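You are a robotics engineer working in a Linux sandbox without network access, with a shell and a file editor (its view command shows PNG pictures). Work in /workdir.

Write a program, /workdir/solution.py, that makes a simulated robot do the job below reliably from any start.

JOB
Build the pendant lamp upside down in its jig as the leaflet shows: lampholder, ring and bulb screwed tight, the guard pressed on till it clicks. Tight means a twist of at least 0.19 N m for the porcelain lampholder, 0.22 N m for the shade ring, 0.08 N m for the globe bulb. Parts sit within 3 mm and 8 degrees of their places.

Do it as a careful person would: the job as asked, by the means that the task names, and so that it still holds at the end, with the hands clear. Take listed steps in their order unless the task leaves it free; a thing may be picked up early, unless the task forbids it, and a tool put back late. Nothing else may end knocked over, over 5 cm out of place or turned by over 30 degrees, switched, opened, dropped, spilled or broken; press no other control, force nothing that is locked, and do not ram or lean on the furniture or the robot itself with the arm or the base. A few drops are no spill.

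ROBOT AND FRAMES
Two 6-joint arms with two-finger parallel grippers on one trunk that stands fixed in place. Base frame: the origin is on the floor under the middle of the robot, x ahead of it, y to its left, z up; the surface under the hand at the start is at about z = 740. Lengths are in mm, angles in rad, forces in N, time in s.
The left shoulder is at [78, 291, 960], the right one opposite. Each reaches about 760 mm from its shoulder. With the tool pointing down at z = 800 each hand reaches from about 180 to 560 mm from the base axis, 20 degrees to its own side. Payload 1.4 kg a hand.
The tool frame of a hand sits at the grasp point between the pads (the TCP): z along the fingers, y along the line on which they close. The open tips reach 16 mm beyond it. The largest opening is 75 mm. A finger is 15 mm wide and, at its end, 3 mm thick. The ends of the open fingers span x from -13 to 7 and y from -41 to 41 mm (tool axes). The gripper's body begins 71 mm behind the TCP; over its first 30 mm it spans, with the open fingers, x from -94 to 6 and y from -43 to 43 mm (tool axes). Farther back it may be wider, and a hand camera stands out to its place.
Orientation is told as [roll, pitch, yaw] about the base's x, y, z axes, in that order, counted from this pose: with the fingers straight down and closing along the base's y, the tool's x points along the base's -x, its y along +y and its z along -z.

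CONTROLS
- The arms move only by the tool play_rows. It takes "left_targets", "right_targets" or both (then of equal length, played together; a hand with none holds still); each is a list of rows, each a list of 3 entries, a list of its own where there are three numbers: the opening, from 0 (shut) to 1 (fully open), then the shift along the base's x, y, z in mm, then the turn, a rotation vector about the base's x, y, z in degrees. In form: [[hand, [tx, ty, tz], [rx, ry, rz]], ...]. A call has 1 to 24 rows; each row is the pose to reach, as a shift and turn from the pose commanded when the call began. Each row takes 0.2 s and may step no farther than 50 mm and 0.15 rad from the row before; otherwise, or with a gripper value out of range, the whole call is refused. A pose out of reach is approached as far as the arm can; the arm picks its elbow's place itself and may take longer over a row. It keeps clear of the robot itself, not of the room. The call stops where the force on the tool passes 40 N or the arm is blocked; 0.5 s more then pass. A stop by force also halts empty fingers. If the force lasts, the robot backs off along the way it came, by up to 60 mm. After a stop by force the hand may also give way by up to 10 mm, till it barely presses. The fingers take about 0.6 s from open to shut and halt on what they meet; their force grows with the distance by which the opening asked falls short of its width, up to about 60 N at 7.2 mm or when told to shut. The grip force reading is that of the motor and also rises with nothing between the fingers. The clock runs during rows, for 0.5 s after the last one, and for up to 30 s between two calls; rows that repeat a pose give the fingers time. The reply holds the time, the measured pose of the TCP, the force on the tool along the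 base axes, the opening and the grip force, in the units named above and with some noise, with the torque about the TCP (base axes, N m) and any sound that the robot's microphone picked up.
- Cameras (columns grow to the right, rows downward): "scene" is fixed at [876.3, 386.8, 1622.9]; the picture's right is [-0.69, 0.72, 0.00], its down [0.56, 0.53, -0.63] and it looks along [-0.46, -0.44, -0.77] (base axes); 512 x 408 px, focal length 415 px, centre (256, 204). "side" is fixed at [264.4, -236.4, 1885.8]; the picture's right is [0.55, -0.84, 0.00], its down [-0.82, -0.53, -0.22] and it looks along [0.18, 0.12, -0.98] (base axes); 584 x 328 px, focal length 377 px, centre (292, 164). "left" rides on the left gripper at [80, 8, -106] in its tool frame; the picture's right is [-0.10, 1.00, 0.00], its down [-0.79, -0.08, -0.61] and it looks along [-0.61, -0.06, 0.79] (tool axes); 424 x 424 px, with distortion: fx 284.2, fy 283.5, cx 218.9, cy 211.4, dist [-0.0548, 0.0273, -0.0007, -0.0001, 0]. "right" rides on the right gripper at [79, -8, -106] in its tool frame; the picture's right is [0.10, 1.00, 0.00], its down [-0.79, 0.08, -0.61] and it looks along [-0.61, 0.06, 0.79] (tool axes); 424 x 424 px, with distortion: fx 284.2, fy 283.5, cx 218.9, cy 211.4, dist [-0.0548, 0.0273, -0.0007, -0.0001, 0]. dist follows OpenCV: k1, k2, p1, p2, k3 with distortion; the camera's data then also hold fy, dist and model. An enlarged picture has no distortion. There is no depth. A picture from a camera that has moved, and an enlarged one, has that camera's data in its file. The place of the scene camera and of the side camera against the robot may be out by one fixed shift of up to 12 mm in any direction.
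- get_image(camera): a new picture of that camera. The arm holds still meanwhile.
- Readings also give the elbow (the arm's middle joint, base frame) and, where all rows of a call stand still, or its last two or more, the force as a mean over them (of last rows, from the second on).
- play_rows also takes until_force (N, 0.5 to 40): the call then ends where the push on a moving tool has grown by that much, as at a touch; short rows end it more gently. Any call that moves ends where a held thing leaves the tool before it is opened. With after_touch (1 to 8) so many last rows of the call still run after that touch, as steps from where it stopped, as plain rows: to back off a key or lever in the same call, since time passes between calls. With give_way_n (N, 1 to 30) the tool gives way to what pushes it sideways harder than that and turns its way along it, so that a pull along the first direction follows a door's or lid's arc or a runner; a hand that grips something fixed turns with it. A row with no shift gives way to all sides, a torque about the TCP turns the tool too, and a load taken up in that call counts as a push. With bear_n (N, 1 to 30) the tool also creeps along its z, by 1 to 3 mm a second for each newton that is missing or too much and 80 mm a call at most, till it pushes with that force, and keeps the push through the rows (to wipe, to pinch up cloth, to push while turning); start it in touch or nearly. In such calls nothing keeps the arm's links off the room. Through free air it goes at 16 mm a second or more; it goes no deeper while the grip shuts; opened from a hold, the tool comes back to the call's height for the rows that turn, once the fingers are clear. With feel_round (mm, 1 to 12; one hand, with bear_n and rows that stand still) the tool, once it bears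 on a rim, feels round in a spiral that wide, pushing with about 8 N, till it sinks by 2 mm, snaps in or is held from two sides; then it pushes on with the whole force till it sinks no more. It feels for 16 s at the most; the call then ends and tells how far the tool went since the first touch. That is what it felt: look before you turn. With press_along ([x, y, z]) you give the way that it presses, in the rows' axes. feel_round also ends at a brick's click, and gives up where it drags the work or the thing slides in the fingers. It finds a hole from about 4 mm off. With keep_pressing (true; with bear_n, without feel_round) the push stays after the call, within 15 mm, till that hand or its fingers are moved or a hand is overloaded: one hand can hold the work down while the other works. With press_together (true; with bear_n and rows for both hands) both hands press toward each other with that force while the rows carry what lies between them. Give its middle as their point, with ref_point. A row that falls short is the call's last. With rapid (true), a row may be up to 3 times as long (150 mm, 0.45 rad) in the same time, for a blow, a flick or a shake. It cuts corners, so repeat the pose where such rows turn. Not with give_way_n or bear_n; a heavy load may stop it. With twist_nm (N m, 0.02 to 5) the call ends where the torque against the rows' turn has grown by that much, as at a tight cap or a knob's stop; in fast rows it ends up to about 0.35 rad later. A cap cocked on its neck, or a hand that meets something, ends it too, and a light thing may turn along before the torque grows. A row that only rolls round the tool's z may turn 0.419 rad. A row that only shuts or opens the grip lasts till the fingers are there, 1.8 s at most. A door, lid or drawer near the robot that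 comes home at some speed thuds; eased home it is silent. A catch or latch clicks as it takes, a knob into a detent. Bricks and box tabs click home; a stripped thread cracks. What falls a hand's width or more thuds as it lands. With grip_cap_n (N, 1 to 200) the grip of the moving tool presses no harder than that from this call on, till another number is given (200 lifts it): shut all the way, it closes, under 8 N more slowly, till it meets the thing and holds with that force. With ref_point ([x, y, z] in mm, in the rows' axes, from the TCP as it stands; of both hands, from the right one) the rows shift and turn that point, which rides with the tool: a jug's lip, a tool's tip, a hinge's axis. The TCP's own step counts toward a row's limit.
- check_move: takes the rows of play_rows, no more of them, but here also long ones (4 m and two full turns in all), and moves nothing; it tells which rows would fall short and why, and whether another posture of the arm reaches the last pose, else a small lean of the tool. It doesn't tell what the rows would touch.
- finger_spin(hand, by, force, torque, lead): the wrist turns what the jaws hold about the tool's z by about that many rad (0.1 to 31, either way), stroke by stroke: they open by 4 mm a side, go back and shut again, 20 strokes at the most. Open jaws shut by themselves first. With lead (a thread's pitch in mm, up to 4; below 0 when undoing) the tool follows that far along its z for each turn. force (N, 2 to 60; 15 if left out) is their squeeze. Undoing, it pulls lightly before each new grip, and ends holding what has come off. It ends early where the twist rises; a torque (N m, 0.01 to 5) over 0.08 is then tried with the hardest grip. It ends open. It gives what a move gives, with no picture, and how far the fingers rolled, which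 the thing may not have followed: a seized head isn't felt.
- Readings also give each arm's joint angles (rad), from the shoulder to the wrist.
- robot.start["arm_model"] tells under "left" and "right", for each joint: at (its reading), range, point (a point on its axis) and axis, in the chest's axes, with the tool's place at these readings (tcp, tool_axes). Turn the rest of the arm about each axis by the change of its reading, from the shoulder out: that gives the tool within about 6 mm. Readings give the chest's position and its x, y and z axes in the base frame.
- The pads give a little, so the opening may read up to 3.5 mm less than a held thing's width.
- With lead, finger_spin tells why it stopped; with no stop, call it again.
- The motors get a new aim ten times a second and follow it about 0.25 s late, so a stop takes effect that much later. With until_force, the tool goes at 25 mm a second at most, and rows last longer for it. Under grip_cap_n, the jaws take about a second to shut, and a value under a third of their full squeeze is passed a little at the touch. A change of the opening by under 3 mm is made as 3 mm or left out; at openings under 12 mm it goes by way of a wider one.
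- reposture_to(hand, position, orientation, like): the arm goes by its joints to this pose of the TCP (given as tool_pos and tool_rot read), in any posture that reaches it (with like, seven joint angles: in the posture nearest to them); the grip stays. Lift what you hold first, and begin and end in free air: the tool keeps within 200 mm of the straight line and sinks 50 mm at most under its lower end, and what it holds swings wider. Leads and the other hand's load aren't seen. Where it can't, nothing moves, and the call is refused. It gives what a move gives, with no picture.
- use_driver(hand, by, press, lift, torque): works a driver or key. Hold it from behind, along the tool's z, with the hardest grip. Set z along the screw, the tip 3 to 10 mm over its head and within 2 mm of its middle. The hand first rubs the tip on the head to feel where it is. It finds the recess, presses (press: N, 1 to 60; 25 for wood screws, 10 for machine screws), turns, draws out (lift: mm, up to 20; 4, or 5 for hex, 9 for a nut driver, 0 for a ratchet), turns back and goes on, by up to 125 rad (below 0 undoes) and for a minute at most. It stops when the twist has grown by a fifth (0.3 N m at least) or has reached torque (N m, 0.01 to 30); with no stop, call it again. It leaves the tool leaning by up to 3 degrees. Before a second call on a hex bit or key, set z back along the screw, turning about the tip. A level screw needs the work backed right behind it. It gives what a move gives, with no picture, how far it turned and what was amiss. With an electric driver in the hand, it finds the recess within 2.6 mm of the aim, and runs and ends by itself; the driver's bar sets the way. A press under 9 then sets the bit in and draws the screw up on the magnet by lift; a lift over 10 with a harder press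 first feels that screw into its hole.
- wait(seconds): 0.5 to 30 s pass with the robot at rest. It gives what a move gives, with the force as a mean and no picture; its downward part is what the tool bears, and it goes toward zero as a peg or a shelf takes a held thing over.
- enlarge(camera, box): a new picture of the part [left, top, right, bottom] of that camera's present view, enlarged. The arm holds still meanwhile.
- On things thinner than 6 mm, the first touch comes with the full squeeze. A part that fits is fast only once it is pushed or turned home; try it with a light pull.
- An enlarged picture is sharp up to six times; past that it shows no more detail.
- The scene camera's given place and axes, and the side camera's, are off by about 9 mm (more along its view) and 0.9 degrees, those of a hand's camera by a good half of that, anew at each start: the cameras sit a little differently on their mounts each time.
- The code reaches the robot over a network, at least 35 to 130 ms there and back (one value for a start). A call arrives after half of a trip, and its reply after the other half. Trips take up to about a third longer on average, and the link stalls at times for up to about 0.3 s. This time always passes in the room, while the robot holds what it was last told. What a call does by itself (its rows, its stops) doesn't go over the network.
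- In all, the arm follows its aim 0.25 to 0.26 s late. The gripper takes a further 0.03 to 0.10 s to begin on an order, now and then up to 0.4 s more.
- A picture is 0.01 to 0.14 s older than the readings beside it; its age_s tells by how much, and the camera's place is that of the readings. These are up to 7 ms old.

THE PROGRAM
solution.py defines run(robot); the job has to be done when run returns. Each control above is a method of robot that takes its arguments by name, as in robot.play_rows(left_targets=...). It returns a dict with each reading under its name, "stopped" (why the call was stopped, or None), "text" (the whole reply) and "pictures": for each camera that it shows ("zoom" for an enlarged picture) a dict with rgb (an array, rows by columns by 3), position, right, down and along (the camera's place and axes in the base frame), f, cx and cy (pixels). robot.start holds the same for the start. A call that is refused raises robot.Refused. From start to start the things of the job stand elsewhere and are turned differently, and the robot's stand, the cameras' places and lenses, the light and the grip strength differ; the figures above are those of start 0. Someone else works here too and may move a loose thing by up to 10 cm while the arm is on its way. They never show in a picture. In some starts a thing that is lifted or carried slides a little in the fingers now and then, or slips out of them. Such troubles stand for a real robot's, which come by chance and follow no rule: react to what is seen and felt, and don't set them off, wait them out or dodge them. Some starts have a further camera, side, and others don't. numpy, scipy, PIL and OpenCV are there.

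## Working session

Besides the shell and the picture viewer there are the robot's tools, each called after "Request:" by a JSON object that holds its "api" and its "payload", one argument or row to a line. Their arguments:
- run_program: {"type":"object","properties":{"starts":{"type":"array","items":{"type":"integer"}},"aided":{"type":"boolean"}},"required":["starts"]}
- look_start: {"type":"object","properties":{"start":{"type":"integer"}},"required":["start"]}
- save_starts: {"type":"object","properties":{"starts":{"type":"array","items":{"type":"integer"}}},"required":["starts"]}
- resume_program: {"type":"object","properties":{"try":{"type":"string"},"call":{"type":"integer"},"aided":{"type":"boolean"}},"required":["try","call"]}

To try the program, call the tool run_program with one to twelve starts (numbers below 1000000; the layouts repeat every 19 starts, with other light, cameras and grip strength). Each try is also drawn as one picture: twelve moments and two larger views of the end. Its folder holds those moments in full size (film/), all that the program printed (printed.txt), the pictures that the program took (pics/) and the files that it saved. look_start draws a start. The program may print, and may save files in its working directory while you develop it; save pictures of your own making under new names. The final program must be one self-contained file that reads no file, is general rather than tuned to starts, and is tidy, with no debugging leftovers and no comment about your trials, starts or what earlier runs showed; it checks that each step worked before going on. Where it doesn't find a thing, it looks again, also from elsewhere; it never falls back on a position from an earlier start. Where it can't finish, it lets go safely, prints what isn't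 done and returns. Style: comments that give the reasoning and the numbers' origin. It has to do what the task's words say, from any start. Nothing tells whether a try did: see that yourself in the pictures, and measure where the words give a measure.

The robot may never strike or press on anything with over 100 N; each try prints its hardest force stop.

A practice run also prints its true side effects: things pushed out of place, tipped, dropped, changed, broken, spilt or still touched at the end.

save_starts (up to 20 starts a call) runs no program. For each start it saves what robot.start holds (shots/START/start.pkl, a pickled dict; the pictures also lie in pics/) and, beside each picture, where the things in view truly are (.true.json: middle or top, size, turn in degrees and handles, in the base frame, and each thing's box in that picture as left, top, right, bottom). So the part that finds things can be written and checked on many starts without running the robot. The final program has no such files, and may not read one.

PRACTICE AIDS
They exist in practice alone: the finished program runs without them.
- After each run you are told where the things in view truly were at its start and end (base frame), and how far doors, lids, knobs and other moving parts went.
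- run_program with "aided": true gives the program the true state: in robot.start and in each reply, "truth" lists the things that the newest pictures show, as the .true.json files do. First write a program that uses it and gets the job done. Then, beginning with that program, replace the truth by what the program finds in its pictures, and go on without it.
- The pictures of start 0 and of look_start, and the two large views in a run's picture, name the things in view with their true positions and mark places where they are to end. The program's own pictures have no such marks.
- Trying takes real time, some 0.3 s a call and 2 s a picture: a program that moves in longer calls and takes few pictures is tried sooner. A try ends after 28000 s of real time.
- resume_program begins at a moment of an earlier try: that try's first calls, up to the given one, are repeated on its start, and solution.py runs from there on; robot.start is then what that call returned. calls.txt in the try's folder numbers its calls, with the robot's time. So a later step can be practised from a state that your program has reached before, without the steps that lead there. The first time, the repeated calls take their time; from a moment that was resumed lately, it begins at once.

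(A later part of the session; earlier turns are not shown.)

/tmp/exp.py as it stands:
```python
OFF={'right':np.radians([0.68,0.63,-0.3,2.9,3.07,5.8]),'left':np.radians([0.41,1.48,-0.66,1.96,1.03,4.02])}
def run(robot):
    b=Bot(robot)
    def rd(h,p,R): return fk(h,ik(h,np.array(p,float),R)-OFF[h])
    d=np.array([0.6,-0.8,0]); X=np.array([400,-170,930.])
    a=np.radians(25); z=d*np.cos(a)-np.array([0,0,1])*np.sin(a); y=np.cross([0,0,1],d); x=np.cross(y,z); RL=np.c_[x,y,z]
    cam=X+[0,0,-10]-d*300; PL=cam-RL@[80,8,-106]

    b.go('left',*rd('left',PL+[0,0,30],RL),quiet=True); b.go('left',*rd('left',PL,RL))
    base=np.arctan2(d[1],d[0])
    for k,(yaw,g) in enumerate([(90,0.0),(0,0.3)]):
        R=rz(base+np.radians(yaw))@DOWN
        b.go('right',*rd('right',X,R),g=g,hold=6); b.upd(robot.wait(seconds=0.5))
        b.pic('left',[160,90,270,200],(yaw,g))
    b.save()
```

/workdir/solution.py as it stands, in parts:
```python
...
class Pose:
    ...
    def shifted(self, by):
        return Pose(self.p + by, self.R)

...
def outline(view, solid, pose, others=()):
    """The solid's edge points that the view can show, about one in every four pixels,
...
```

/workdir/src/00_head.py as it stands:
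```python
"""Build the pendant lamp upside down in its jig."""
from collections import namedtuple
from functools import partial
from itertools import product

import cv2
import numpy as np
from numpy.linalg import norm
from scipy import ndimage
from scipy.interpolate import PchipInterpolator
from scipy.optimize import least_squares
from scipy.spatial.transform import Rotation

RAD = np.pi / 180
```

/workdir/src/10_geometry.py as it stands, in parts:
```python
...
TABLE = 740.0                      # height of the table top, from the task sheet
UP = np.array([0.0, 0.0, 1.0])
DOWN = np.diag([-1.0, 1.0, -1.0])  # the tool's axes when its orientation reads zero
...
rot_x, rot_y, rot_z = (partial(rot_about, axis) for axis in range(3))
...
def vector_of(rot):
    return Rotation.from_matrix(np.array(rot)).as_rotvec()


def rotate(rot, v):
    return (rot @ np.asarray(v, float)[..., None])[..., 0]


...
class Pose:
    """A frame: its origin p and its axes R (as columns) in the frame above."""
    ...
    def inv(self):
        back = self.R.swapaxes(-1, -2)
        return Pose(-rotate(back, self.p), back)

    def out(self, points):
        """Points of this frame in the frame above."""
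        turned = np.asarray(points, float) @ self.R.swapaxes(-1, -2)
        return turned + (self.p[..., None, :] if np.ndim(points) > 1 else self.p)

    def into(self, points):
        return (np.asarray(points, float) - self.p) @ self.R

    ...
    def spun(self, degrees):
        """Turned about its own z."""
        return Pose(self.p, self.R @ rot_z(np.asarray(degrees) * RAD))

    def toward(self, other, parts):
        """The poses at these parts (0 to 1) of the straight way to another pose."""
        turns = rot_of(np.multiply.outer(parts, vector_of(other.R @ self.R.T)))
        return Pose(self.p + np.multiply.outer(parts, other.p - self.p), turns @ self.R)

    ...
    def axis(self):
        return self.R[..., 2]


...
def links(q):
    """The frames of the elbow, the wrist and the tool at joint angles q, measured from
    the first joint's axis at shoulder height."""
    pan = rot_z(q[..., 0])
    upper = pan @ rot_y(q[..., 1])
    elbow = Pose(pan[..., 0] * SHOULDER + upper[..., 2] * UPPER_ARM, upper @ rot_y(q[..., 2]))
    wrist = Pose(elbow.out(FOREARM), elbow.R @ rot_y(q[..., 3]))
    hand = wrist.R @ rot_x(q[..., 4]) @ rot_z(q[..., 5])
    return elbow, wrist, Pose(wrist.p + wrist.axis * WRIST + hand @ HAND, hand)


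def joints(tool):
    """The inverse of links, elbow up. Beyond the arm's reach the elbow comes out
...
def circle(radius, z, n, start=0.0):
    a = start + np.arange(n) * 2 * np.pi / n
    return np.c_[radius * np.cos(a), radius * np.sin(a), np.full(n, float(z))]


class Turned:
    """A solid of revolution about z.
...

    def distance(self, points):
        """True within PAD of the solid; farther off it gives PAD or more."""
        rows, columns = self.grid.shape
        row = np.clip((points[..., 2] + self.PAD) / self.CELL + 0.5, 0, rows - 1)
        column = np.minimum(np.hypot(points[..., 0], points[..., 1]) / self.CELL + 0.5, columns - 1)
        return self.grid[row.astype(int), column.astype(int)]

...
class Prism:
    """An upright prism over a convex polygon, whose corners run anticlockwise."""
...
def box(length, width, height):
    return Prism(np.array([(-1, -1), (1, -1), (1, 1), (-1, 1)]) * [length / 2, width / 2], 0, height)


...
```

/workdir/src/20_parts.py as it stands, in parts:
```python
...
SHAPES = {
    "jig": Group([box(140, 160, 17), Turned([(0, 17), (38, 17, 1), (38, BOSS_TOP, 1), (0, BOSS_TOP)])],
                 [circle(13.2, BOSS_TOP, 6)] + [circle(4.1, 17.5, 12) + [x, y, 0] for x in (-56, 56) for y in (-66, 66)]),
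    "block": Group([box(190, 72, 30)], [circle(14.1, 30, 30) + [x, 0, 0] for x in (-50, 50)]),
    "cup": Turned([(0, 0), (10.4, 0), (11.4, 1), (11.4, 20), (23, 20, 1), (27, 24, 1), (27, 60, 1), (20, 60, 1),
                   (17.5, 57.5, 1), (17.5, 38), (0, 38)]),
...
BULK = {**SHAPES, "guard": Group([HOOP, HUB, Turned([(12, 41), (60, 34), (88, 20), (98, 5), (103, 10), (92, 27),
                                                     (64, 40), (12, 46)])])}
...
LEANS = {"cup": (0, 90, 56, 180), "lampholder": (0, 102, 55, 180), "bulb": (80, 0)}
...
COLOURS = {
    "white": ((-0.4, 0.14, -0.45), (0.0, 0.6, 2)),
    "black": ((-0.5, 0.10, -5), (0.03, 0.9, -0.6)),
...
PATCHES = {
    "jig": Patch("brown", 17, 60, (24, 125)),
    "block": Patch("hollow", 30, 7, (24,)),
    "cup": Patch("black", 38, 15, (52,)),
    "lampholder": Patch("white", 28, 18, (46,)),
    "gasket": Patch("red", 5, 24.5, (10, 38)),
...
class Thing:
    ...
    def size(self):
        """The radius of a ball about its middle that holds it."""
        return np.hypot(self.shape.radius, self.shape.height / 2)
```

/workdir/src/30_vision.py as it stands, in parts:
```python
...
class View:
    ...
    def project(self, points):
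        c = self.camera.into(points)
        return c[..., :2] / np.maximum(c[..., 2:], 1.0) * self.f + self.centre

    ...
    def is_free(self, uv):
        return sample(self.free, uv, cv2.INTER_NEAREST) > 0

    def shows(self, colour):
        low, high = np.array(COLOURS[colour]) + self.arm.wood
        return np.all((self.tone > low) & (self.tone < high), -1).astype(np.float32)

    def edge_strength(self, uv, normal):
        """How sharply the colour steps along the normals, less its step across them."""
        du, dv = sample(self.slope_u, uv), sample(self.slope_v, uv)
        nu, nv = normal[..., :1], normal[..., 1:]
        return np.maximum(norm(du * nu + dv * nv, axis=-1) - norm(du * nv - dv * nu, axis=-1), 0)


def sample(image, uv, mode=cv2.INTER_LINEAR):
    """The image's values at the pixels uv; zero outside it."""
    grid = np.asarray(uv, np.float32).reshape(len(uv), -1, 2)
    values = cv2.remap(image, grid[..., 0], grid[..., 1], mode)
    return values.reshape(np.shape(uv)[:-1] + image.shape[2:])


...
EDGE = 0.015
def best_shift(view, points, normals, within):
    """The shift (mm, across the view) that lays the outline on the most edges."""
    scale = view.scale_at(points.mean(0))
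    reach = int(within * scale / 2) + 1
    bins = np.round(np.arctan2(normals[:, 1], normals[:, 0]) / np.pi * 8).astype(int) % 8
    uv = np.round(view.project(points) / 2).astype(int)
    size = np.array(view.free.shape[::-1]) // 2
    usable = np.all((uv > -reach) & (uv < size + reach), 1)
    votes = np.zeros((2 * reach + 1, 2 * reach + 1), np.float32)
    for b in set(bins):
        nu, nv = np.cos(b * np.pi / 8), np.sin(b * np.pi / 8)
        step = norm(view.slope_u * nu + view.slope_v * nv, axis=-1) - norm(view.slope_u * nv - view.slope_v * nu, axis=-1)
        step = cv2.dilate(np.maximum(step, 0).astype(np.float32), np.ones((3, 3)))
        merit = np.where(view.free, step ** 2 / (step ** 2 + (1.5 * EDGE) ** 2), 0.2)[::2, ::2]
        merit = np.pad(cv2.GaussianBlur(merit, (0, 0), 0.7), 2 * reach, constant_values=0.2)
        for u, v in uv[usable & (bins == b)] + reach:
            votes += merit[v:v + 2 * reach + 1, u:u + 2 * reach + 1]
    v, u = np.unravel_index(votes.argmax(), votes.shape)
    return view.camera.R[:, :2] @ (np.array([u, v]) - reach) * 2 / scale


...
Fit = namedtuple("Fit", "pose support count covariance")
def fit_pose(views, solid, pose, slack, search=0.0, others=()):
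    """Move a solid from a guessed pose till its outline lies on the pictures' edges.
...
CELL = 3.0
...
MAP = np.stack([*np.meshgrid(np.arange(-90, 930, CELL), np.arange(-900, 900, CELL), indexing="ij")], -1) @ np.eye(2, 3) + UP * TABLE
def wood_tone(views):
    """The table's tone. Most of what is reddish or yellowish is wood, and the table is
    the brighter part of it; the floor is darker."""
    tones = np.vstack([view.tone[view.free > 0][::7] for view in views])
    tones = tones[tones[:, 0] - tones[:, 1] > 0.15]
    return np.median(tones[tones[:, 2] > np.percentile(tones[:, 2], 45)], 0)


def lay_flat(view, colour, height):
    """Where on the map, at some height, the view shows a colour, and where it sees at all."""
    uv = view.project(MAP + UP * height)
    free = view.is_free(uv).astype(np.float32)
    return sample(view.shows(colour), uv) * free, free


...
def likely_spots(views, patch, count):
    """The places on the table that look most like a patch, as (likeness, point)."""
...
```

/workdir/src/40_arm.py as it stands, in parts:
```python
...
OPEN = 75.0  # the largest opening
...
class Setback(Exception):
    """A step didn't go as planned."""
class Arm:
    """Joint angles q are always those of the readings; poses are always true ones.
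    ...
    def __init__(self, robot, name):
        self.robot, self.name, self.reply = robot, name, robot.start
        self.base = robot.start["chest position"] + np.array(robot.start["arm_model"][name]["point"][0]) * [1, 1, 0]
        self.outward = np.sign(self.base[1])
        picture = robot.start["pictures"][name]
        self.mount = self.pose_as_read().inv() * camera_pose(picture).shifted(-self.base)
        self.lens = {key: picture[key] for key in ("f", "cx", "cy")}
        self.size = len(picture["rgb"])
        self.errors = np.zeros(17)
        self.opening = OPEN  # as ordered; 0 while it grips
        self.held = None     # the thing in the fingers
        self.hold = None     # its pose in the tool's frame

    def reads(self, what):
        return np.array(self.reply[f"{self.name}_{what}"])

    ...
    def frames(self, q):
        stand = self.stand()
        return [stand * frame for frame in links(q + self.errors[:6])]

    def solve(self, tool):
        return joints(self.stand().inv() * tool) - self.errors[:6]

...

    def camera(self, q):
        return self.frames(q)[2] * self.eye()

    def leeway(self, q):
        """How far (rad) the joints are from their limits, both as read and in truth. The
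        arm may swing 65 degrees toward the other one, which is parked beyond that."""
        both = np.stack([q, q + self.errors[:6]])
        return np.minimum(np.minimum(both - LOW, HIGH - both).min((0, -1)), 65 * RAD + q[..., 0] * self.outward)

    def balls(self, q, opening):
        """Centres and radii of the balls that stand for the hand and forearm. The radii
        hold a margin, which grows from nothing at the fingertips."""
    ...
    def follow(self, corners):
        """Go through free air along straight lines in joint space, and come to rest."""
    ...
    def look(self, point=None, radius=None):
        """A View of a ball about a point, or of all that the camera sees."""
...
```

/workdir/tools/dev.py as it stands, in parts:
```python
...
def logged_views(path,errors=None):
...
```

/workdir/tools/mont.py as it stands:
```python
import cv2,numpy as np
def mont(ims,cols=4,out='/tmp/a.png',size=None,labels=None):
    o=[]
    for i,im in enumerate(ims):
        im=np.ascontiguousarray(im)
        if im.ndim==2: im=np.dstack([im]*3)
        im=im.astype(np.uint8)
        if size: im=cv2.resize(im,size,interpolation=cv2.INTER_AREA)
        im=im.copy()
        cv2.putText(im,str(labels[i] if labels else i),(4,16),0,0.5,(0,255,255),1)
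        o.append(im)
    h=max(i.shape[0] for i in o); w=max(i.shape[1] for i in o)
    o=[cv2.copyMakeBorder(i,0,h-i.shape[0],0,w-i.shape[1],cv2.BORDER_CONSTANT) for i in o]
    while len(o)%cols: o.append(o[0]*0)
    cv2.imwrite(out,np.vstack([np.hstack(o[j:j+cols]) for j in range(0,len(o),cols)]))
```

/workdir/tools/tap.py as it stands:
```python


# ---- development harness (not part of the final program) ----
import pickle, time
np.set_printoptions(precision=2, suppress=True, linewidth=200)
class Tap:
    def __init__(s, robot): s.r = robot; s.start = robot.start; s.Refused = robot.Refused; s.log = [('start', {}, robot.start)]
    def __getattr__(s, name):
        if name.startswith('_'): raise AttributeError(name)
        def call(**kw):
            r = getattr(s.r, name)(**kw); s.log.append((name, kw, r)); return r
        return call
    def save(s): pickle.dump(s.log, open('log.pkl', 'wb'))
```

```bash
cd /workdir; python3 - <<'E'
s=open('src/10_geometry.py').read()
s=s.replace('''    def distance(self, points):
        """True within PAD''','''    @cached_property
    def skin(self):
        """Points all over its corners."""
        return np.vstack([circle(r, z, int(r / 3) + 8) for r, z in self.corners[::len(self.corners) // 14 + 1]])

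    def distance(self, points):
        """True within PAD''')
s=s.replace('''    def distance(self, points):
        return np.min([s.distance''','''    @cached_property
    def skin(self):
        return np.vstack([s.skin for s in self.solids])

    def distance(self, points):
        return np.min([s.distance''')
s=s.replace("for r, z in self.corners[::len(self.corners) // 14 + 1]])","for r, z in self.corners])")
open('src/10_geometry.py','w').write(s)
s=open('src/00_head.py').read().replace("import partial","import cached_property, partial"); open('src/00_head.py','w').write(s)
s=open('src/30_vision.py').read()
old=s[s.index("    for b in set(bins):"):s.index("    v, u = np.unravel_index(votes")]
s=s.replace(old,'''    for b in set(bins):
        merit = np.pad(view.edge_maps[b], 2 * reach, constant_values=0.2)
        for u, v in uv[usable & (bins == b)] + reach:
            votes += merit[v:v + 2 * reach + 1, u:u + 2 * reach + 1]
''')
s=s.replace('''    def edge_strength(''','''    @cached_property
    def edge_maps(self):
        """For eight directions, at half size, how much each place looks like an edge
        (0 to 1). What is hidden counts a little, as it speaks neither for nor against."""
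        maps = []
        for nu, nv, _ in circle(1, 0, 16)[:8].astype(np.float32):
            step = norm(self.slope_u * nu + self.slope_v * nv, axis=-1) - norm(self.slope_u * nv - self.slope_v * nu, axis=-1)
            step = cv2.dilate(np.maximum(step, 0), np.ones((3, 3)))
            merit = np.where(self.free, step ** 2 / (step ** 2 + (1.5 * EDGE) ** 2), 0.2)
            maps.append(cv2.GaussianBlur(merit[::2, ::2], (0, 0), 0.7))
        return maps

    def edge_strength(''')
open('src/30_vision.py','w').write(s)
s=open('src/40_arm.py').read()
s=s.replace("        self.opening = OPEN ","        self.wood = None     # the table's tone in its camera\n        self.opening = OPEN ")
s=s.replace('''    def camera(self, q):
        return self.frames(q)[2] * self.eye()
''','''    def camera(self, q):
        return self.frames(q)[2] * self.eye()

    def posture(self, pan, radius, height, pitch):
        """Joint angles with the arm swung outward by pan and the fingers pitched outward."""
        turn = rot_z(pan * RAD * self.outward)
        return joints(Pose(turn @ [radius, 0, height - self.base[2]], turn @ rot_y(-pitch * RAD) @ DOWN))

    def range_of(self, point):
        return norm((point - self.base)[..., :2], axis=-1)
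''')
open('src/40_arm.py','w').write(s)
s=open('src/20_parts.py').read()
s+='''

def resting(kind, spot, lean=0, heading=0):
    """The pose of a part that rests on the table with its middle over a spot."""
    R = rot_z(heading * RAD) @ rot_y(lean * RAD)
    r, z = np.hypot(*BULK[kind].skin[:, :2].T), BULK[kind].skin[:, 2]
    foot = np.asarray(spot) - R[:, 2] * SHAPES[kind].height / 2
    return Pose([foot[0], foot[1], TABLE - np.min(z * R[2, 2] - r * np.sin(lean * RAD))], R)
'''
open('src/20_parts.py','w').write(s)
E
cat > src/50_bench.py <<'E'

# ---------------------------------------------------------------------------
# The bench: what stands where, and how a hand gets past it
# ---------------------------------------------------------------------------

# Postures as Arm.posture takes them. Parked, a hand is clear of all that the other can
# reach. The high postures, over any part of the table, are what routes lift toward.
PARKED = (55, 260, 1020, 8)
HIGH_POSTURES = ((300, 1030, 12), (420, 1050, 25), (540, 1020, 40))


class Bench:
    def __init__(self, robot):
        self.arms = [Arm(robot, "left"), Arm(robot, "right")]
        # The beam that carries the arms overhangs the table in places.
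        self.things = [Thing("beam", Pose([40, 0, 803]), box(244, 864, 59))]
        self.things += [Thing("shoulder", Pose(arm.base - UP * 100), Turned([(0, 0), (55, 0), (55, 150), (0, 150)]))
                        for arm in self.arms]
        # Till the table has been looked over, the hands stay above the tallest part.
        self.floor = TABLE + 100

    def all_of(self, kind):
        return [thing for thing in self.things if thing.kind == kind]

    def gap(self, points, skip=(), floor_weight=1.0):
        """Each point's distance from the table or the nearest thing."""
        gap = (points[..., 2] - self.floor) * floor_weight
        for thing in self.things:
            if thing not in skip:
                near = np.abs(points - thing.middle).max(-1) < thing.size + Turned.PAD
                distance = thing.bulk.distance(thing.pose.into(points[near]))
                gap[near] = np.minimum(gap[near], np.where(distance < Turned.PAD - 1, distance, np.inf))
        return gap

    def clearance(self, arm, q, opening=None, skip=(), floor_weight=1.0):
        """The least gap round the arm at each q. Without an opening it is taken as it
        is now, with what it holds."""
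        centres, radii = arm.balls(q, arm.reads("width") if opening is None else opening)
        if arm.held and opening is None:
            load = (arm.frames(q)[2] * arm.hold).out(arm.held.bulk.skin)
            centres, radii = np.concatenate([centres, load], -2), np.r_[radii, np.zeros(load.shape[-2])]
            skip = (*skip, arm.held)
        return (self.gap(centres, skip, floor_weight) - radii).min(-1)

    def route(self, arm, goal):
        """Corners of a short way to the joint angles goal. Away from its ends it keeps
        25 mm from all things and 100 mm over the table, where a thing may have been moved."""
        def lifts(q):
            tops = [np.r_[q[0], arm.posture(0, *high)[1:5], q[5]] for high in HIGH_POSTURES]
            return [q] + [q + part * (top - q) for top in tops for part in (0.2, 0.4, 0.7, 1.0)]

        ends = np.array([arm.q, goal])
        room, places = self.clearance(arm, ends, floor_weight=0.25), arm.frames(ends)[2].p
        known = {}

        def is_clear(a, b, widen):
            key = (a.tobytes(), b.tobytes(), widen)
            if key not in known:
                path = np.linspace(a, b, int(np.abs(b - a).max() / 0.03) + 2)
                away = norm(arm.frames(path)[2].p[:, None] - places, axis=-1)
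                need = np.minimum((room + widen * away).min(1), 25) - 2
                known[key] = np.all(self.clearance(arm, path, floor_weight=0.25) > need)
            return known[key]

        ways = sorted(([ends[0], a, b, goal] for a, b in product(lifts(ends[0]), lifts(goal))),
                      key=lambda way: norm(np.diff(way, axis=0), axis=1).sum())
        for widen, way in product((0.15, 0.05, 0.0), ways):
            if all(is_clear(way[i], way[i + 1], widen) for i in (0, 2, 1)):
                return way[1:]
        raise Setback(f"the {arm.name} arm has no clear way")

    def park(self, arm):
        goal = arm.posture(*PARKED)
        if np.abs(arm.q - goal).max() > 0.05:
            arm.follow(self.route(arm, goal))

    def go(self, arm, goal):
        for other in self.arms:
            if other is not arm:
                self.park(other)
        arm.follow(self.route(arm, goal))

    def viewpoints(self, arm, point, distance, skip=(), leans=(15, 30, 45)):
        """Joint angles at which the camera has a clear sight of a point, the handiest first.

        The picture is free of the fingers about a line 19 degrees off the tool's z.
        """
        lean, heading, roll, far = np.array(list(product(leans, range(0, 360, 20), range(0, 360, 20), (1, 1.3, 1.7)))).T
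        R = rot_z(heading * RAD) @ rot_y(-lean * RAD) @ DOWN @ rot_z(roll * RAD)
        eye = Pose(point - R[..., 2] * (distance * far)[:, None], R)
        q = arm.solve(eye * Pose(arm.eye().p, rot_y(-19 * RAD)).inv())
        cost = 4 * far + np.abs(lean - 30) / 20 + np.abs(q[:, 4:]).sum(1) - 3 * np.minimum(arm.leeway(q), 0.4)
        ok = np.nonzero(arm.leeway(q) > 0.05)[0]
        ok = ok[np.argsort(cost[ok])][:500]
        ok = ok[self.clearance(arm, q[ok]) > 20]
        sight = np.linspace(eye.p[ok], point, 12, axis=1)[:, :10]
        return q[ok[self.gap(sight, skip, floor_weight=0) .min(1, initial=np.inf) > -1]] if 0 else q[
            ok[self.gap(sight + UP * 0, skip, None).min(1) > 20]]
E
python3 - <<'E'
s=open('/workdir/src/50_bench.py').read()
s=s[:s.index("        return q[ok[self.gap(sight, skip, floor")]+"        return q[ok[self.gap(sight, skip).min(1) > 20]]\n"
s=s.replace('''    def gap(self, points, skip=(), floor_weight=1.0):
        """Each point's distance from the table or the nearest thing."""
        gap = (points[..., 2] - self.floor) * floor_weight
''','''    def gap(self, points, skip=()):
        """Each point's distance from the nearest thing."""
        gap = np.full(points.shape[:-1], np.inf)
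''').replace('''        return (self.gap(centres, skip, floor_weight) - radii).min(-1)''','''        return np.minimum(self.gap(centres, skip) - radii, (centres[..., 2] - radii - self.floor) * floor_weight).min(-1)''')
open('/workdir/src/50_bench.py','w').write(s)
E
cat > src/60_finding.py <<'E'

# ---------------------------------------------------------------------------
# Finding the things, and learning from them how the arms' readings err
# ---------------------------------------------------------------------------

# Three bands of postures, whose pictures together cover an arm's whole reach.
NEAR, MID, FAR = (230, 1000, -3), (350, 1020, 8), (420, 1050, 26)
SWEEP = ((95, NEAR), (55, MID), (40, FAR), (0, FAR), (-40, FAR), (-48, MID), (-35, NEAR), (3, MID), (33, NEAR))

# How large Arm.errors may be. The sheet gives 2 to 6 degrees at the tool, which come
# mostly from the wrist, and some 5 mm and half a degree for the camera's mount.
ERROR_SIZES = np.r_[np.array([1, 1, 1, 3, 3, 4]) * RAD, 8, 8, 6, 0.4 * RAD, 0.4 * RAD, 3, 3, 5, np.full(3, 0.6 * RAD)]

# A right outline lies on edges nearly all round, a wrong one on about half at the most.
GOOD = 0.72

Sighting = namedtuple("Sighting", "arm q thing pose weight")


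def guesses(kind, spot):
    """The poses that a thing may have where its colour shows."""
    if kind == "jig":
        return [Pose(spot).spun(a) for a in range(0, 180, 15)]
    if kind == "block":  # the spot is one of its holes
        return [Pose(spot).spun(a) * Pose([50, 0, 0]) for a in range(0, 360, 12)]
    return [resting(kind, spot, lean, heading) for lean in LEANS.get(kind, (0,))
            for heading in (range(0, 360, 20) if lean % 180 else (0,))]


def has_colour(view, thing, pose):
    patch = PATCHES[thing.kind]
    points = circle(patch.radius, patch.height, 40)
    if thing.kind == "block":
        points = np.vstack([points + [x, 0, 0] for x in (-50, 50)])
    if thing.kind == "bulb":
        points += UP * 30
    uv = view.project(pose.out(points))
    free = view.is_free(uv)
    return free.any() and sample(view.shows(patch.colour), uv)[free].mean() > 0.25


class Scout(Bench):
    def __init__(self, robot):
        super().__init__(robot)
        self.overview, self.sightings = [], []

    def ready_arms(self, point):
        """The calibrated arms, the nearest to a point first."""
        return sorted((arm for arm in self.arms if arm.errors.any()), key=lambda arm: arm.range_of(point))

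    def sweep(self, arm, offset=0):
        views = []
        for pan, band in SWEEP:
            self.go(arm, arm.posture(pan + offset, *band))
            views.append(arm.look())
        self.overview = [view for view in self.overview if view.arm is not arm] + views
        arm.wood = wood_tone(views)

    def fit(self, view, thing, poses, within, lean=3):
        """The best fit of a thing in a view, from guesses up to some mm off; None if poor."""
        others = [(t.shape, t.pose) for t in self.things if t is not thing and t.kind != "leaflet"
                  and norm(t.middle - poses[0].p) < t.size + thing.size + 120]
        best = Fit(None, 0, 0, None)
        for pose in poses:
            fit = fit_pose([view], thing.shape, pose, [within, within, 3 + within / 4, lean, lean, 10], within, others)
            if fit.support > best.support and fit.count > 40 and has_colour(view, thing, fit.pose):
                best = fit
            if best.support > 0.93:
                break
        if best.support > 0.5:
            best = fit_pose([view], thing.shape, best.pose, [5, 5, 5, lean, lean, 5], 0, others)
        debug("fit", view, thing, best)
        return best if best.support > GOOD else None

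    def inspect(self, thing, poses, within, arms=None, tries=2):
        """Look for a thing from near, from more than one side if need be, and note its pose."""
        point = poses[0].out(UP * thing.shape.height / 2)
        skip = [t for t in self.things if norm(t.middle - point) < t.size or t is thing]
        for arm in arms or self.ready_arms(point):
            places = self.viewpoints(arm, point, 140 + 1.4 * thing.size, skip)
            for _ in range(tries):
                if not len(places):
                    break
                self.go(arm, places[0])
                view = arm.look(point, 1.1 * thing.size + within)
                fit = self.fit(view, thing, poses, within)
                if fit:
                    thing.pose = fit.pose
                    return view, fit
                places = places[norm(arm.camera(places).p - view.camera.p, axis=1) > 100]
            if len(places):
                break
        return None

    def search(self, kind, spots, within=25, arms=None):
        """Inspect the spots that nothing known accounts for, till one is a thing of this kind."""
        for _, spot in spots:
            if any(t.pose.into(spot)[2] < 1e9 and self.claims(t, kind, spot) for t in self.things):
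                continue
            thing = Thing(kind, Pose(spot))
            seen = self.inspect(thing, guesses(kind, spot), within, arms)
            if seen and not any(t.kind == kind and norm(t.middle - thing.middle) < 25 for t in self.things):
                self.things.append(thing)
                self.learn_from(thing, *seen)
                return thing
        return None

    def claims(self, thing, kind, spot):
        if thing.kind in ("leaflet", "shoulder"):
            return thing.shape.distance(thing.pose.into(spot + UP * 50)) < 0
        same = thing.kind in PATCHES and PATCHES[thing.kind].colour == PATCHES[kind].colour
        return same and norm((thing.middle - spot)[:2]) < thing.shape.radius + 8

    def learn_from(self, thing, view, fit):
        """Add a sighting of a thing that stands upright on the table, and adjust to it."""
        if thing.kind == "bulb" or thing.pose.axis[2] < 0.98:
            return
        # Beside the fit's own scatter: the joints' play, and a depth that is judged by size.
        depth = 0.005 * (thing.middle - view.camera.p)
        scatter = fit.covariance + np.diag([0.4, 0.4, 0.4, 0.3 * RAD, 0.3 * RAD, 0.3 * RAD]) ** 2
        scatter[:3, :3] += np.outer(depth, depth)
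        weight = np.linalg.inv(np.linalg.cholesky(scatter))
        self.sightings.append(Sighting(view.arm, view.q, thing, view.camera.inv() * fit.pose, weight))
        self.adjust()

    def adjust(self):
        """Find the arms' errors and the things' places that explain all sightings best."""
        things = list({s.thing: None for s in self.sightings})
        groups = [(arm, [s for s in self.sightings if s.arm is arm]) for arm in self.arms]
        groups = [(arm, np.array([s.q for s in own]), [things.index(s.thing) for s in own],
                   Pose([s.pose.p for s in own], [s.pose.R for s in own]), np.array([s.weight for s in own]))
                  for arm, own in groups if own]
        middles, n = np.array([UP * t.shape.height / 2 for t in things]), 17 * len(groups)

        def places(x):
            x, y, heading = x[n:].reshape(-1, 3).T
            return Pose(np.c_[x, y, np.full(len(x), TABLE)], rot_z(heading / 100))

        def misfit(x):
            misses = [x[:n]]
            for (arm, q, which, seen, weight), errors in zip(groups, x[:n].reshape(-1, 17)):
                arm.errors = errors * ERROR_SIZES
                found, place = arm.camera(q) * seen, places(x)[which]
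                miss = np.c_[found.p + rotate(found.R, middles[which]) - place.p - middles[which],
                             vector_of(found.R @ place.inv().R)]
                misses.append(rotate(weight, miss).ravel())
            return np.concatenate(misses)

        x = np.concatenate([group[0].errors / ERROR_SIZES for group in groups]
                           + [[*t.pose.p[:2], 100 * np.arctan2(t.pose.R[1, 0], t.pose.R[0, 0])] for t in things])
        x = least_squares(misfit, x, loss="soft_l1", f_scale=2.0, ftol=1e-4).x
        debug("adjust", self, misfit(x)[n:])
        misfit(x)
        for thing, pose in zip(things, places(x)):
            thing.pose = pose
        for view in self.overview:
            view.camera = view.arm.camera(view.q)

    def calibrate(self, arm, thing):
        """Look at a thing in ten postures that differ as much as they can."""
        used = [s.q for s in self.sightings if s.arm is arm] or [arm.q]
        for _ in range(16):
            if sum(s.arm is arm and s.thing is thing for s in self.sightings) >= 10:
                return
            places = np.vstack([self.viewpoints(arm, thing.middle, distance, [thing], leans)
                                for distance, leans in ((230, (10, 25)), (250, (40, 52)))])
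            places = places[arm.range_of(arm.frames(places)[2].p) < arm.range_of(thing.middle) + 40]
            used.append(places[norm((places[:, None] - used) * [2, 1, 1, 1.5, 1.5, 0.6], axis=-1).min(1).argmax()])
            self.go(arm, used[-1])
            within = 45 if len(used) < 5 else 20
            view = arm.look(thing.middle, thing.size + within)
            fit = self.fit(view, thing, [thing.pose], within, lean=5)
            if fit:
                self.learn_from(thing, view, fit)
        raise Setback(f"the {arm.name} camera doesn't see the {thing.kind} well enough")

    def spots(self, kind, count=6):
        return likely_spots([view for view in self.overview if view.arm.errors.any()], PATCHES[kind], count)

    def mark_leaflet(self):
        """Fence off every large white thing but the shade, as high as the leaflet stands.
        Laid flat, it covers the table from its foot on away from the cameras."""
        self.things = [t for t in self.things if t.kind != "leaflet"]
        shown, free = np.sum([lay_flat(view, "white", 0) for view in self.overview if view.arm.errors.any()], 0)
        white = cv2.morphologyEx(np.uint8(shown > 0.55 * free), cv2.MORPH_CLOSE, np.ones((7, 7)))
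        for _, spot in self.spots("shade", 1):
            white[norm(MAP - spot, axis=-1) < 0] = 0
        labels, n = ndimage.label(cv2.morphologyEx(white, cv2.MORPH_OPEN, np.ones((9, 9))))
        debug("map", white)
        for label in range(1, n + 1):
            points = MAP[labels == label]
            if len(points) * CELL ** 2 > 20000:
                middle = points.mean(0)
                hull = cv2.convexHull((points - middle)[:, :2].astype(np.float32))[:, 0]
                self.things.append(Thing("leaflet", Pose(middle), Prism(hull, 0, 280)))
E
cat > /tmp/lf.py <<'E'
exec(open('/workdir/tools/dev.py').read())
ims=[]
for k in (19,21,24,32,35,36):
    A,V=logged_views(f'runs/009_start{k}/log.pkl')
    for a in A.values(): a.wood=wood_tone([v for v in V if v.arm is a])
    V=[v for v in V if v.arm.name==('left' if k==36 else 'right')]
    shown, free = np.sum([lay_flat(view, "white", 0) for view in V], 0)
    ims.append(np.dstack([(free==0)*90,shown/(free+1e-3)*255,(shown>0.55*free)*255]))
mont(ims,3)
E
python3 /tmp/lf.py
```

```text
(no output)
```

View /tmp/a.png

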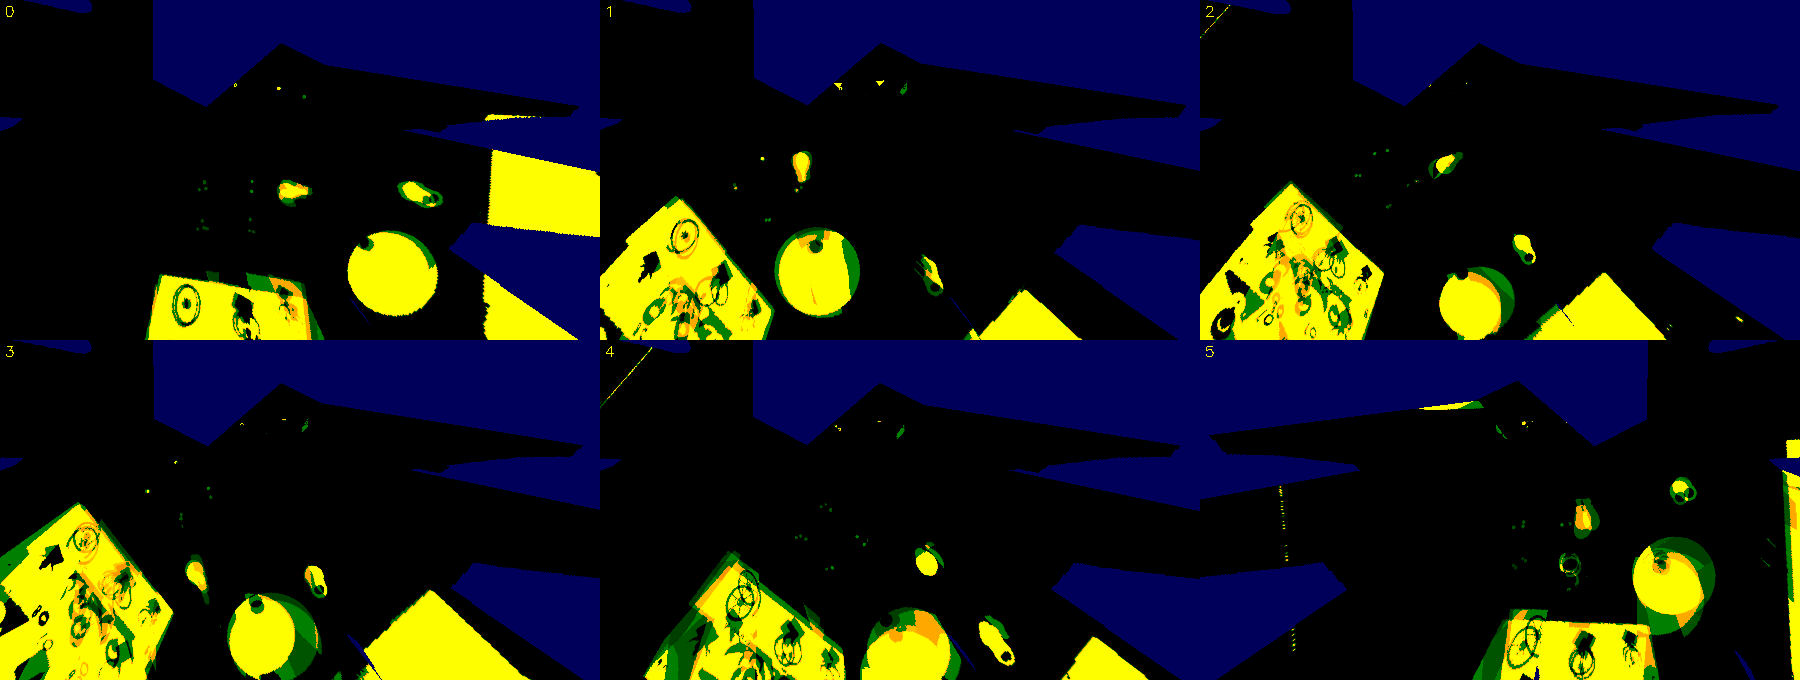

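```bash
cd /workdir; python3 - <<'E'
s=open('src/20_parts.py').read()
s=s.replace('"white": ((-0.4, 0.14, -0.45), (0.0, 0.6, 2))','"white": ((-0.27, 0.13, -0.45), (0.0, 0.42, 2))')
open('src/20_parts.py','w').write(s)
s=open('src/60_finding.py').read()
s=s[:s.index("    def mark_leaflet")]+'''    def mark_leaflet(self):
        """Fence off the leaflet: the large white area nearest the jig that isn't the shade.
        Laid flat, it covers the table from its foot on, away from the cameras."""
        shown, free = np.zeros((2,) + MAP.shape[:2])
        shades = self.spots("shade", 1)
        for view in self.overview:
            if view.arm.errors.any():
                white, seen = lay_flat(view, "white", 0)
                at_rim = MAP + (view.camera.p - MAP) * SHAPES["shade"].height / (view.camera.p[2] - TABLE)
                for _, spot in shades:
                    white *= norm((at_rim - spot)[..., :2], axis=-1) > 125
                shown, free = shown + white, free + seen
        white = cv2.morphologyEx(np.uint8(shown > 0.5 * free), cv2.MORPH_CLOSE, np.ones((7, 7)))
        labels, n = ndimage.label(cv2.morphologyEx(white, cv2.MORPH_OPEN, np.ones((9, 9))))
        areas = [MAP[labels == k] for k in range(1, n + 1) if np.sum(labels == k) * CELL ** 2 > 15000]
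        if areas:
            area = min(areas, key=lambda a: norm(a - self.jig.middle, axis=1).min())
            hull = cv2.convexHull((area - area.mean(0))[:, :2].astype(np.float32))
            fence = Thing("leaflet", Pose(area.mean(0)), Prism(cv2.approxPolyDP(hull, 6, True)[:, 0], 0, 280))
            self.things = [t for t in self.things if t.kind != "leaflet"] + [fence]

    def look_over(self):
        """Find everything, and calibrate one arm on the jig and the other on the block."""
        for offset in (0, 18):
            for arm in self.arms:
                self.sweep(arm, offset)
            # The views don't agree yet, so each is searched on its own.
            spots = [spot for view in self.overview for spot in likely_spots([view], PATCHES["jig"], 1)]
            for spot in sorted(spots, key=lambda s: -s[0])[:5]:
                self.builder, self.helper = sorted(self.arms, key=lambda arm: arm.range_of(spot[1]))
                self.jig = self.search("jig", [spot], 70, [self.builder])
                if self.jig:
                    break
            if self.jig:
                break
        else:
            raise Setback("the jig isn't to be seen")
        self.calibrate(self.builder, self.jig)
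        self.mark_leaflet()
        block = self.search("block", self.spots("block"))
        self.calibrate(self.helper, block or self.jig)
        self.mark_leaflet()
        for kind in ("shade", "guard", "cup", "lampholder", "bulb", "ring", "gasket", "gasket"):
            self.search(kind, self.spots(kind))
        self.floor = TABLE
'''
s=s.replace("if any(t.pose.into(spot)[2] < 1e9 and self.claims(t, kind, spot) for t in self.things):","if any(self.claims(t, kind, spot) for t in self.things):")
s=s.replace('''        self.overview, self.sightings = [], []
''','''        self.overview, self.sightings = [], []
        self.jig = self.builder = self.helper = None
''')
s=s.replace('''            within = 45 if len(used) < 5 else 20
            view = arm.look(thing.middle, thing.size + within)
            fit = self.fit(view, thing, [thing.pose], within, lean=5)
''','''            within = (65, 50, 40, 30, 20)[min(sum(s.arm is arm for s in self.sightings), 4)]
            view = arm.look(thing.middle, thing.size + within)
            poses = [thing.pose.spun(a).shifted(UP * z) for z in (0, -15, 15) for a in (0, -5, 5)]
            fit = self.fit(view, thing, poses, within, lean=5)
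''')
open('src/60_finding.py','w').write(s)
E
cat > tools/build.sh <<'E'
#!/bin/bash
# build.sh            -> final program;  build.sh exp.py -> program + harness + experiment
cd /workdir
if [ -n "$1" ]; then cat src/[0-9]*.py tools/tap.py "$@" > solution.py; else cat src/[0-9]*.py | grep -v '^ *debug(' > solution.py; fi
python3 -m py_compile solution.py
E
cat >> tools/tap.py <<'E'
LOG = []
COUNT = [0]
def note(*a):
    with open('dbg.txt', 'a') as f: print(*a, file=f)
def debug(what, *a):
    if what == 'fit':
        view, thing, fit = a[:3]; COUNT[0] += 1
        note(f'fit#{COUNT[0]}', view.arm.name, thing.kind, round(fit.support, 2), fit.count, *([] if fit.pose is None else [fit.pose.p, fit.pose.axis * 57.3]))
        im = np.clip(view.rgb[..., ::-1] * 1.2, 0, 255).astype(np.uint8).copy(); im[view.free == 0] = im[view.free == 0] * 0.7 + np.array([60, 0, 0])
        if fit.pose is not None:
            for u in view.project(outline(view, thing.shape, fit.pose, *a[3:])[0]).round().astype(int):
                if 0 <= u[0] < im.shape[1] and 0 <= u[1] < im.shape[0]: im[u[1], u[0]] = (0, 255, 0)
        cv2.putText(im, f'{thing.kind} {fit.support:.2f}', (60, 16), 0, 0.5, (0, 255, 255), 1)
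        cv2.imwrite(f'fit{COUNT[0]:03d}.jpg', im, [1, 92])
    elif what == 'adjust':
        LOG.append(a[1].reshape(-1, 6))
    else: note(what, *a)
def report(job):
    for a in job.arms: note(a.name, 'dq', a.errors[:6] / RAD, 'B', a.errors[6:9], a.errors[9:11] / RAD, 'cam', a.errors[11:14], a.errors[14:] / RAD)
    for t in job.things[3:]: note(' ', t.kind, t.middle, t.pose.axis)
    if LOG: note('residual rms', np.sqrt((LOG[-1] ** 2).mean(0)), 'max', np.abs(LOG[-1]).max(0))
def checkpoint(job, name):
    robot = job.arms[0].robot
    for a in job.arms: a.robot = None
    views, job.overview = job.overview, []
    state = pickle.dumps(job)
    job.overview = views
    for a in job.arms: a.robot = robot
    open(f'state_{name}.pkl', 'wb').write(state); note('CHECKPOINT', name, 'after call', len(robot.log) - 1 + getattr(robot, 'first', 0))
E
cat > exp/look.py <<'E'
def run(robot):
    robot = Tap(robot); job = Scout(robot)
    try:
        job.look_over(); report(job); checkpoint(job, 'seen')
    finally:
        robot.save()
E
cat > tools/fits.py <<'E'
import sys,glob,cv2; sys.path.insert(0,'/workdir/tools')
from mont import mont
d=sys.argv[1]; I=[]
for a in sys.argv[2:]:
    I+=list(range(int(a.split('-')[0]),int(a.split('-')[-1])+1))
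I=[i for i in I if glob.glob(f'{d}/fit{i:03d}.jpg')]
n=len(I); s=424 if n<=12 else 300
mont([cv2.imread(f'{d}/fit{i:03d}.jpg') for i in I],min(n,4 if n<=12 else 6),size=(s,s),labels=I)
E
tools/build.sh exp/look.py
```

```text
(no output)
```

Request:
{"api": "run_program", "payload": {
  "starts": [22]
}}

```text
start 22: the program crashed; ended at 366 s after 140 calls; force stops 0; side effects: none; picture: runs/010_start22/film.png
truly, at the start (base frame, mm): socket cup middle [406.0, -269.0, 767.0], turned 9.0 degrees; shade gasket middle [490.0, -384.0, 744.0], turned 46.0 degrees; dome shade middle [652.0, 38.0, 777.0], turned -85.0 degrees; shade gasket middle [382.0, -182.0, 744.0], turned -74.0 degrees; porcelain lampholder middle [465.0, 210.0, 769.0], turned -125.0 degrees; shade ring middle [383.0, -561.0, 747.0], turned -110.0 degrees; globe bulb middle [541.0, -125.0, 759.0], turned 83.0 degrees; wire guard middle [564.0, -568.0, 771.0], turned -1.0 degrees; parts block middle [405.0, -20.0, 755.0], turned -90.0 degrees
truly, at the end (base frame, mm): socket cup middle [406.0, -269.0, 767.0], turned 9.0 degrees; shade gasket middle [490.0, -384.0, 744.0], turned 46.0 degrees; dome shade middle [652.0, 38.0, 777.0], turned -85.0 degrees; shade gasket middle [382.0, -182.0, 744.0], turned -74.0 degrees; porcelain lampholder middle [465.0, 210.0, 769.0], turned -125.0 degrees; shade ring middle [383.0, -561.0, 747.0], turned -110.0 degrees; globe bulb middle [541.0, -125.0, 759.0], turned 83.0 degrees; wire guard middle [564.0, -568.0, 771.0], turned -1.0 degrees; parts block middle [405.0, -20.0, 755.0], turned -90.0 degrees
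Traceback (most recent call last):
  File "solution.py", line 1093, in run
    job.look_over(); report(job); checkpoint(job, 'seen')
                                  ~~~~~~~~~~^^^^^^^^^^^^^
  File "solution.py", line 1086, in checkpoint
    state = pickle.dumps(job)
_pickle.PicklingError: Can't pickle <class '<run_path>.Scout'>: import of module '<run_path>' failed
```

```bash
cd /workdir; cat runs/010_start22/dbg.txt; python3 tools/fits.py runs/010_start22 1-3 11-13 21-32
```

```text
fit#1 right jig 0.99 335 [ 570.01 -265.54  745.74] [-1.7  -2.56 57.22]
fit#2 right jig 0.97 454 [ 554.16 -279.03  750.29] [-4.3   5.38 56.88]
fit#3 right jig 0.99 411 [ 550.56 -281.21  743.44] [-0.67 -0.96 57.29]
fit#4 right jig 0.98 487 [ 547.29 -278.76  737.58] [ 0.35  0.09 57.3 ]
fit#5 right jig 0.95 511 [ 550.53 -275.26  742.29] [-0.29 -0.26 57.3 ]
fit#6 right jig 0.98 502 [ 546.04 -279.58  741.86] [ 0.61 -0.11 57.3 ]
fit#7 right jig 0.93 557 [ 546.   -279.77  739.47] [ 0.17  0.24 57.3 ]
fit#8 right jig 0.98 542 [ 548.76 -278.87  740.09] [-0.2   0.23 57.3 ]
fit#9 right jig 0.98 534 [ 547.2  -278.94  738.98] [ 0.03 -0.04 57.3 ]
fit#10 right jig 0.99 483 [ 547.39 -280.73  740.17] [-0.11  0.13 57.3 ]
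fit#11 right block 0.98 229 [396.05 -24.31 738.13] [-0.27  0.23 57.3 ]
fit#12 left block 0.92 322 [404.5  -29.86 753.54] [-2.43  5.27 57.01]
fit#13 left block 0.99 226 [384.58 -20.13 754.77] [ 2.74  0.11 57.23]
fit#14 left block 0.92 345 [392.39 -17.38 740.4 ] [ 0.95 -0.48 57.29]
fit#15 left block 0.88 269 [389.23 -25.38 741.65] [ 1.02  0.08 57.29]
fit#16 left block 0.99 245 [393.63 -24.4  740.  ] [ 1.06 -0.05 57.29]
fit#17 left block 0.89 262 [392.61 -22.46 740.72] [ 0.34  0.54 57.3 ]
fit#18 left block 0.86 390 [391.51 -21.94 737.4 ] [ 0.5  -0.42 57.3 ]
fit#19 left block 0.91 401 [393.35 -23.86 740.1 ] [ 0.7   0.25 57.3 ]
fit#20 left block 0.91 376 [395.22 -22.53 740.05] [-0.43 -0.4  57.3 ]
fit#21 left block 0.85 385 [393.03 -23.62 739.47] [ 0.68  0.21 57.3 ]
fit#22 left shade 0.8 441 [644.67  30.25 738.21] [-0.24  0.07 57.3 ]
fit#23 right guard 0.88 480 [ 546.97 -575.44  741.57] [-0.1   0.36 57.3 ]
fit#24 right cup 0.86 209 [ 387.81 -242.45  765.92] [  8.24 -56.7    0.1 ]
fit#25 right lampholder 0.3 201 [ 511.24 -119.28  775.77] [ 41.77 -35.73 -16.19]
fit#26 right lampholder 0.29 210 [ 523.25 -127.91  779.91] [ 29.36 -46.74 -15.38]
fit#27 left lampholder 0.79 282 [456.6  209.   741.86] [-0.41 -0.27 57.3 ]
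fit#28 right bulb 0.65 171 [ 504.24 -100.53  743.77] [ 37.31 -41.25  13.78]
fit#29 right bulb 0.61 178 [506.04 -96.04 754.18] [ 34.81 -45.07   6.31]
fit#30 left bulb 0 0
fit#31 left bulb 0 0
fit#32 left bulb 0 0
fit#33 left bulb 0 0
fit#34 right bulb 0.77 159 [507.91 -98.   740.94] [ 30.92 -43.84  20.13]
fit#35 right ring 0.9 380 [ 367.87 -566.91  736.86] [-0.24  0.51 57.3 ]
fit#36 left gasket 0.98 384 [ 368.26 -187.27  741.29] [-0.06  1.03 57.29]
fit#37 right gasket 0.98 375 [ 475.55 -390.88  738.66] [-0.65  0.4  57.29]
left dq [-0.25  0.72 -0.06  1.77  1.2   4.28] B [0.32 0.51 0.06] [ 0.61 -0.49] cam [ 1.85 -0.79  0.57] [ 0.25 -0.18 -0.23]
right dq [0.27 0.86 0.08 2.84 3.   5.92] B [-0.32 -0.51 -2.38] [ 0.11 -0.41] cam [3.82 3.22 1.02] [ 0.   -0.16 -0.36]
  jig [ 546.11 -276.44  760.5 ] [0. 0. 1.]
  block [393.72 -22.73 755.  ] [0. 0. 1.]
  leaflet [ 849.2 -355.2  880. ] [0. 0. 1.]
  shade [643.31  31.17 777.5 ] [0. 0. 1.]
  guard [ 547.34 -575.6   771.5 ] [0. 0. 1.]
  cup [ 392.13 -272.14  765.97] [ 0.14 -0.99  0.  ]
  lampholder [457.16 208.35 769.  ] [0. 0. 1.]
  bulb [ 531.11 -130.9   756.05] [ 0.54 -0.77  0.35]
  ring [ 366.81 -565.78  747.3 ] [0. 0. 1.]
  gasket [ 368.3  -187.35  743.5 ] [0. 0. 1.]
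  gasket [ 474.77 -390.57  743.5 ] [0. 0. 1.]
residual rms [1.08 1.83 1.07 0.91 1.18 0.54] max [2.52 6.67 3.8  2.6  4.79 1.33]
```

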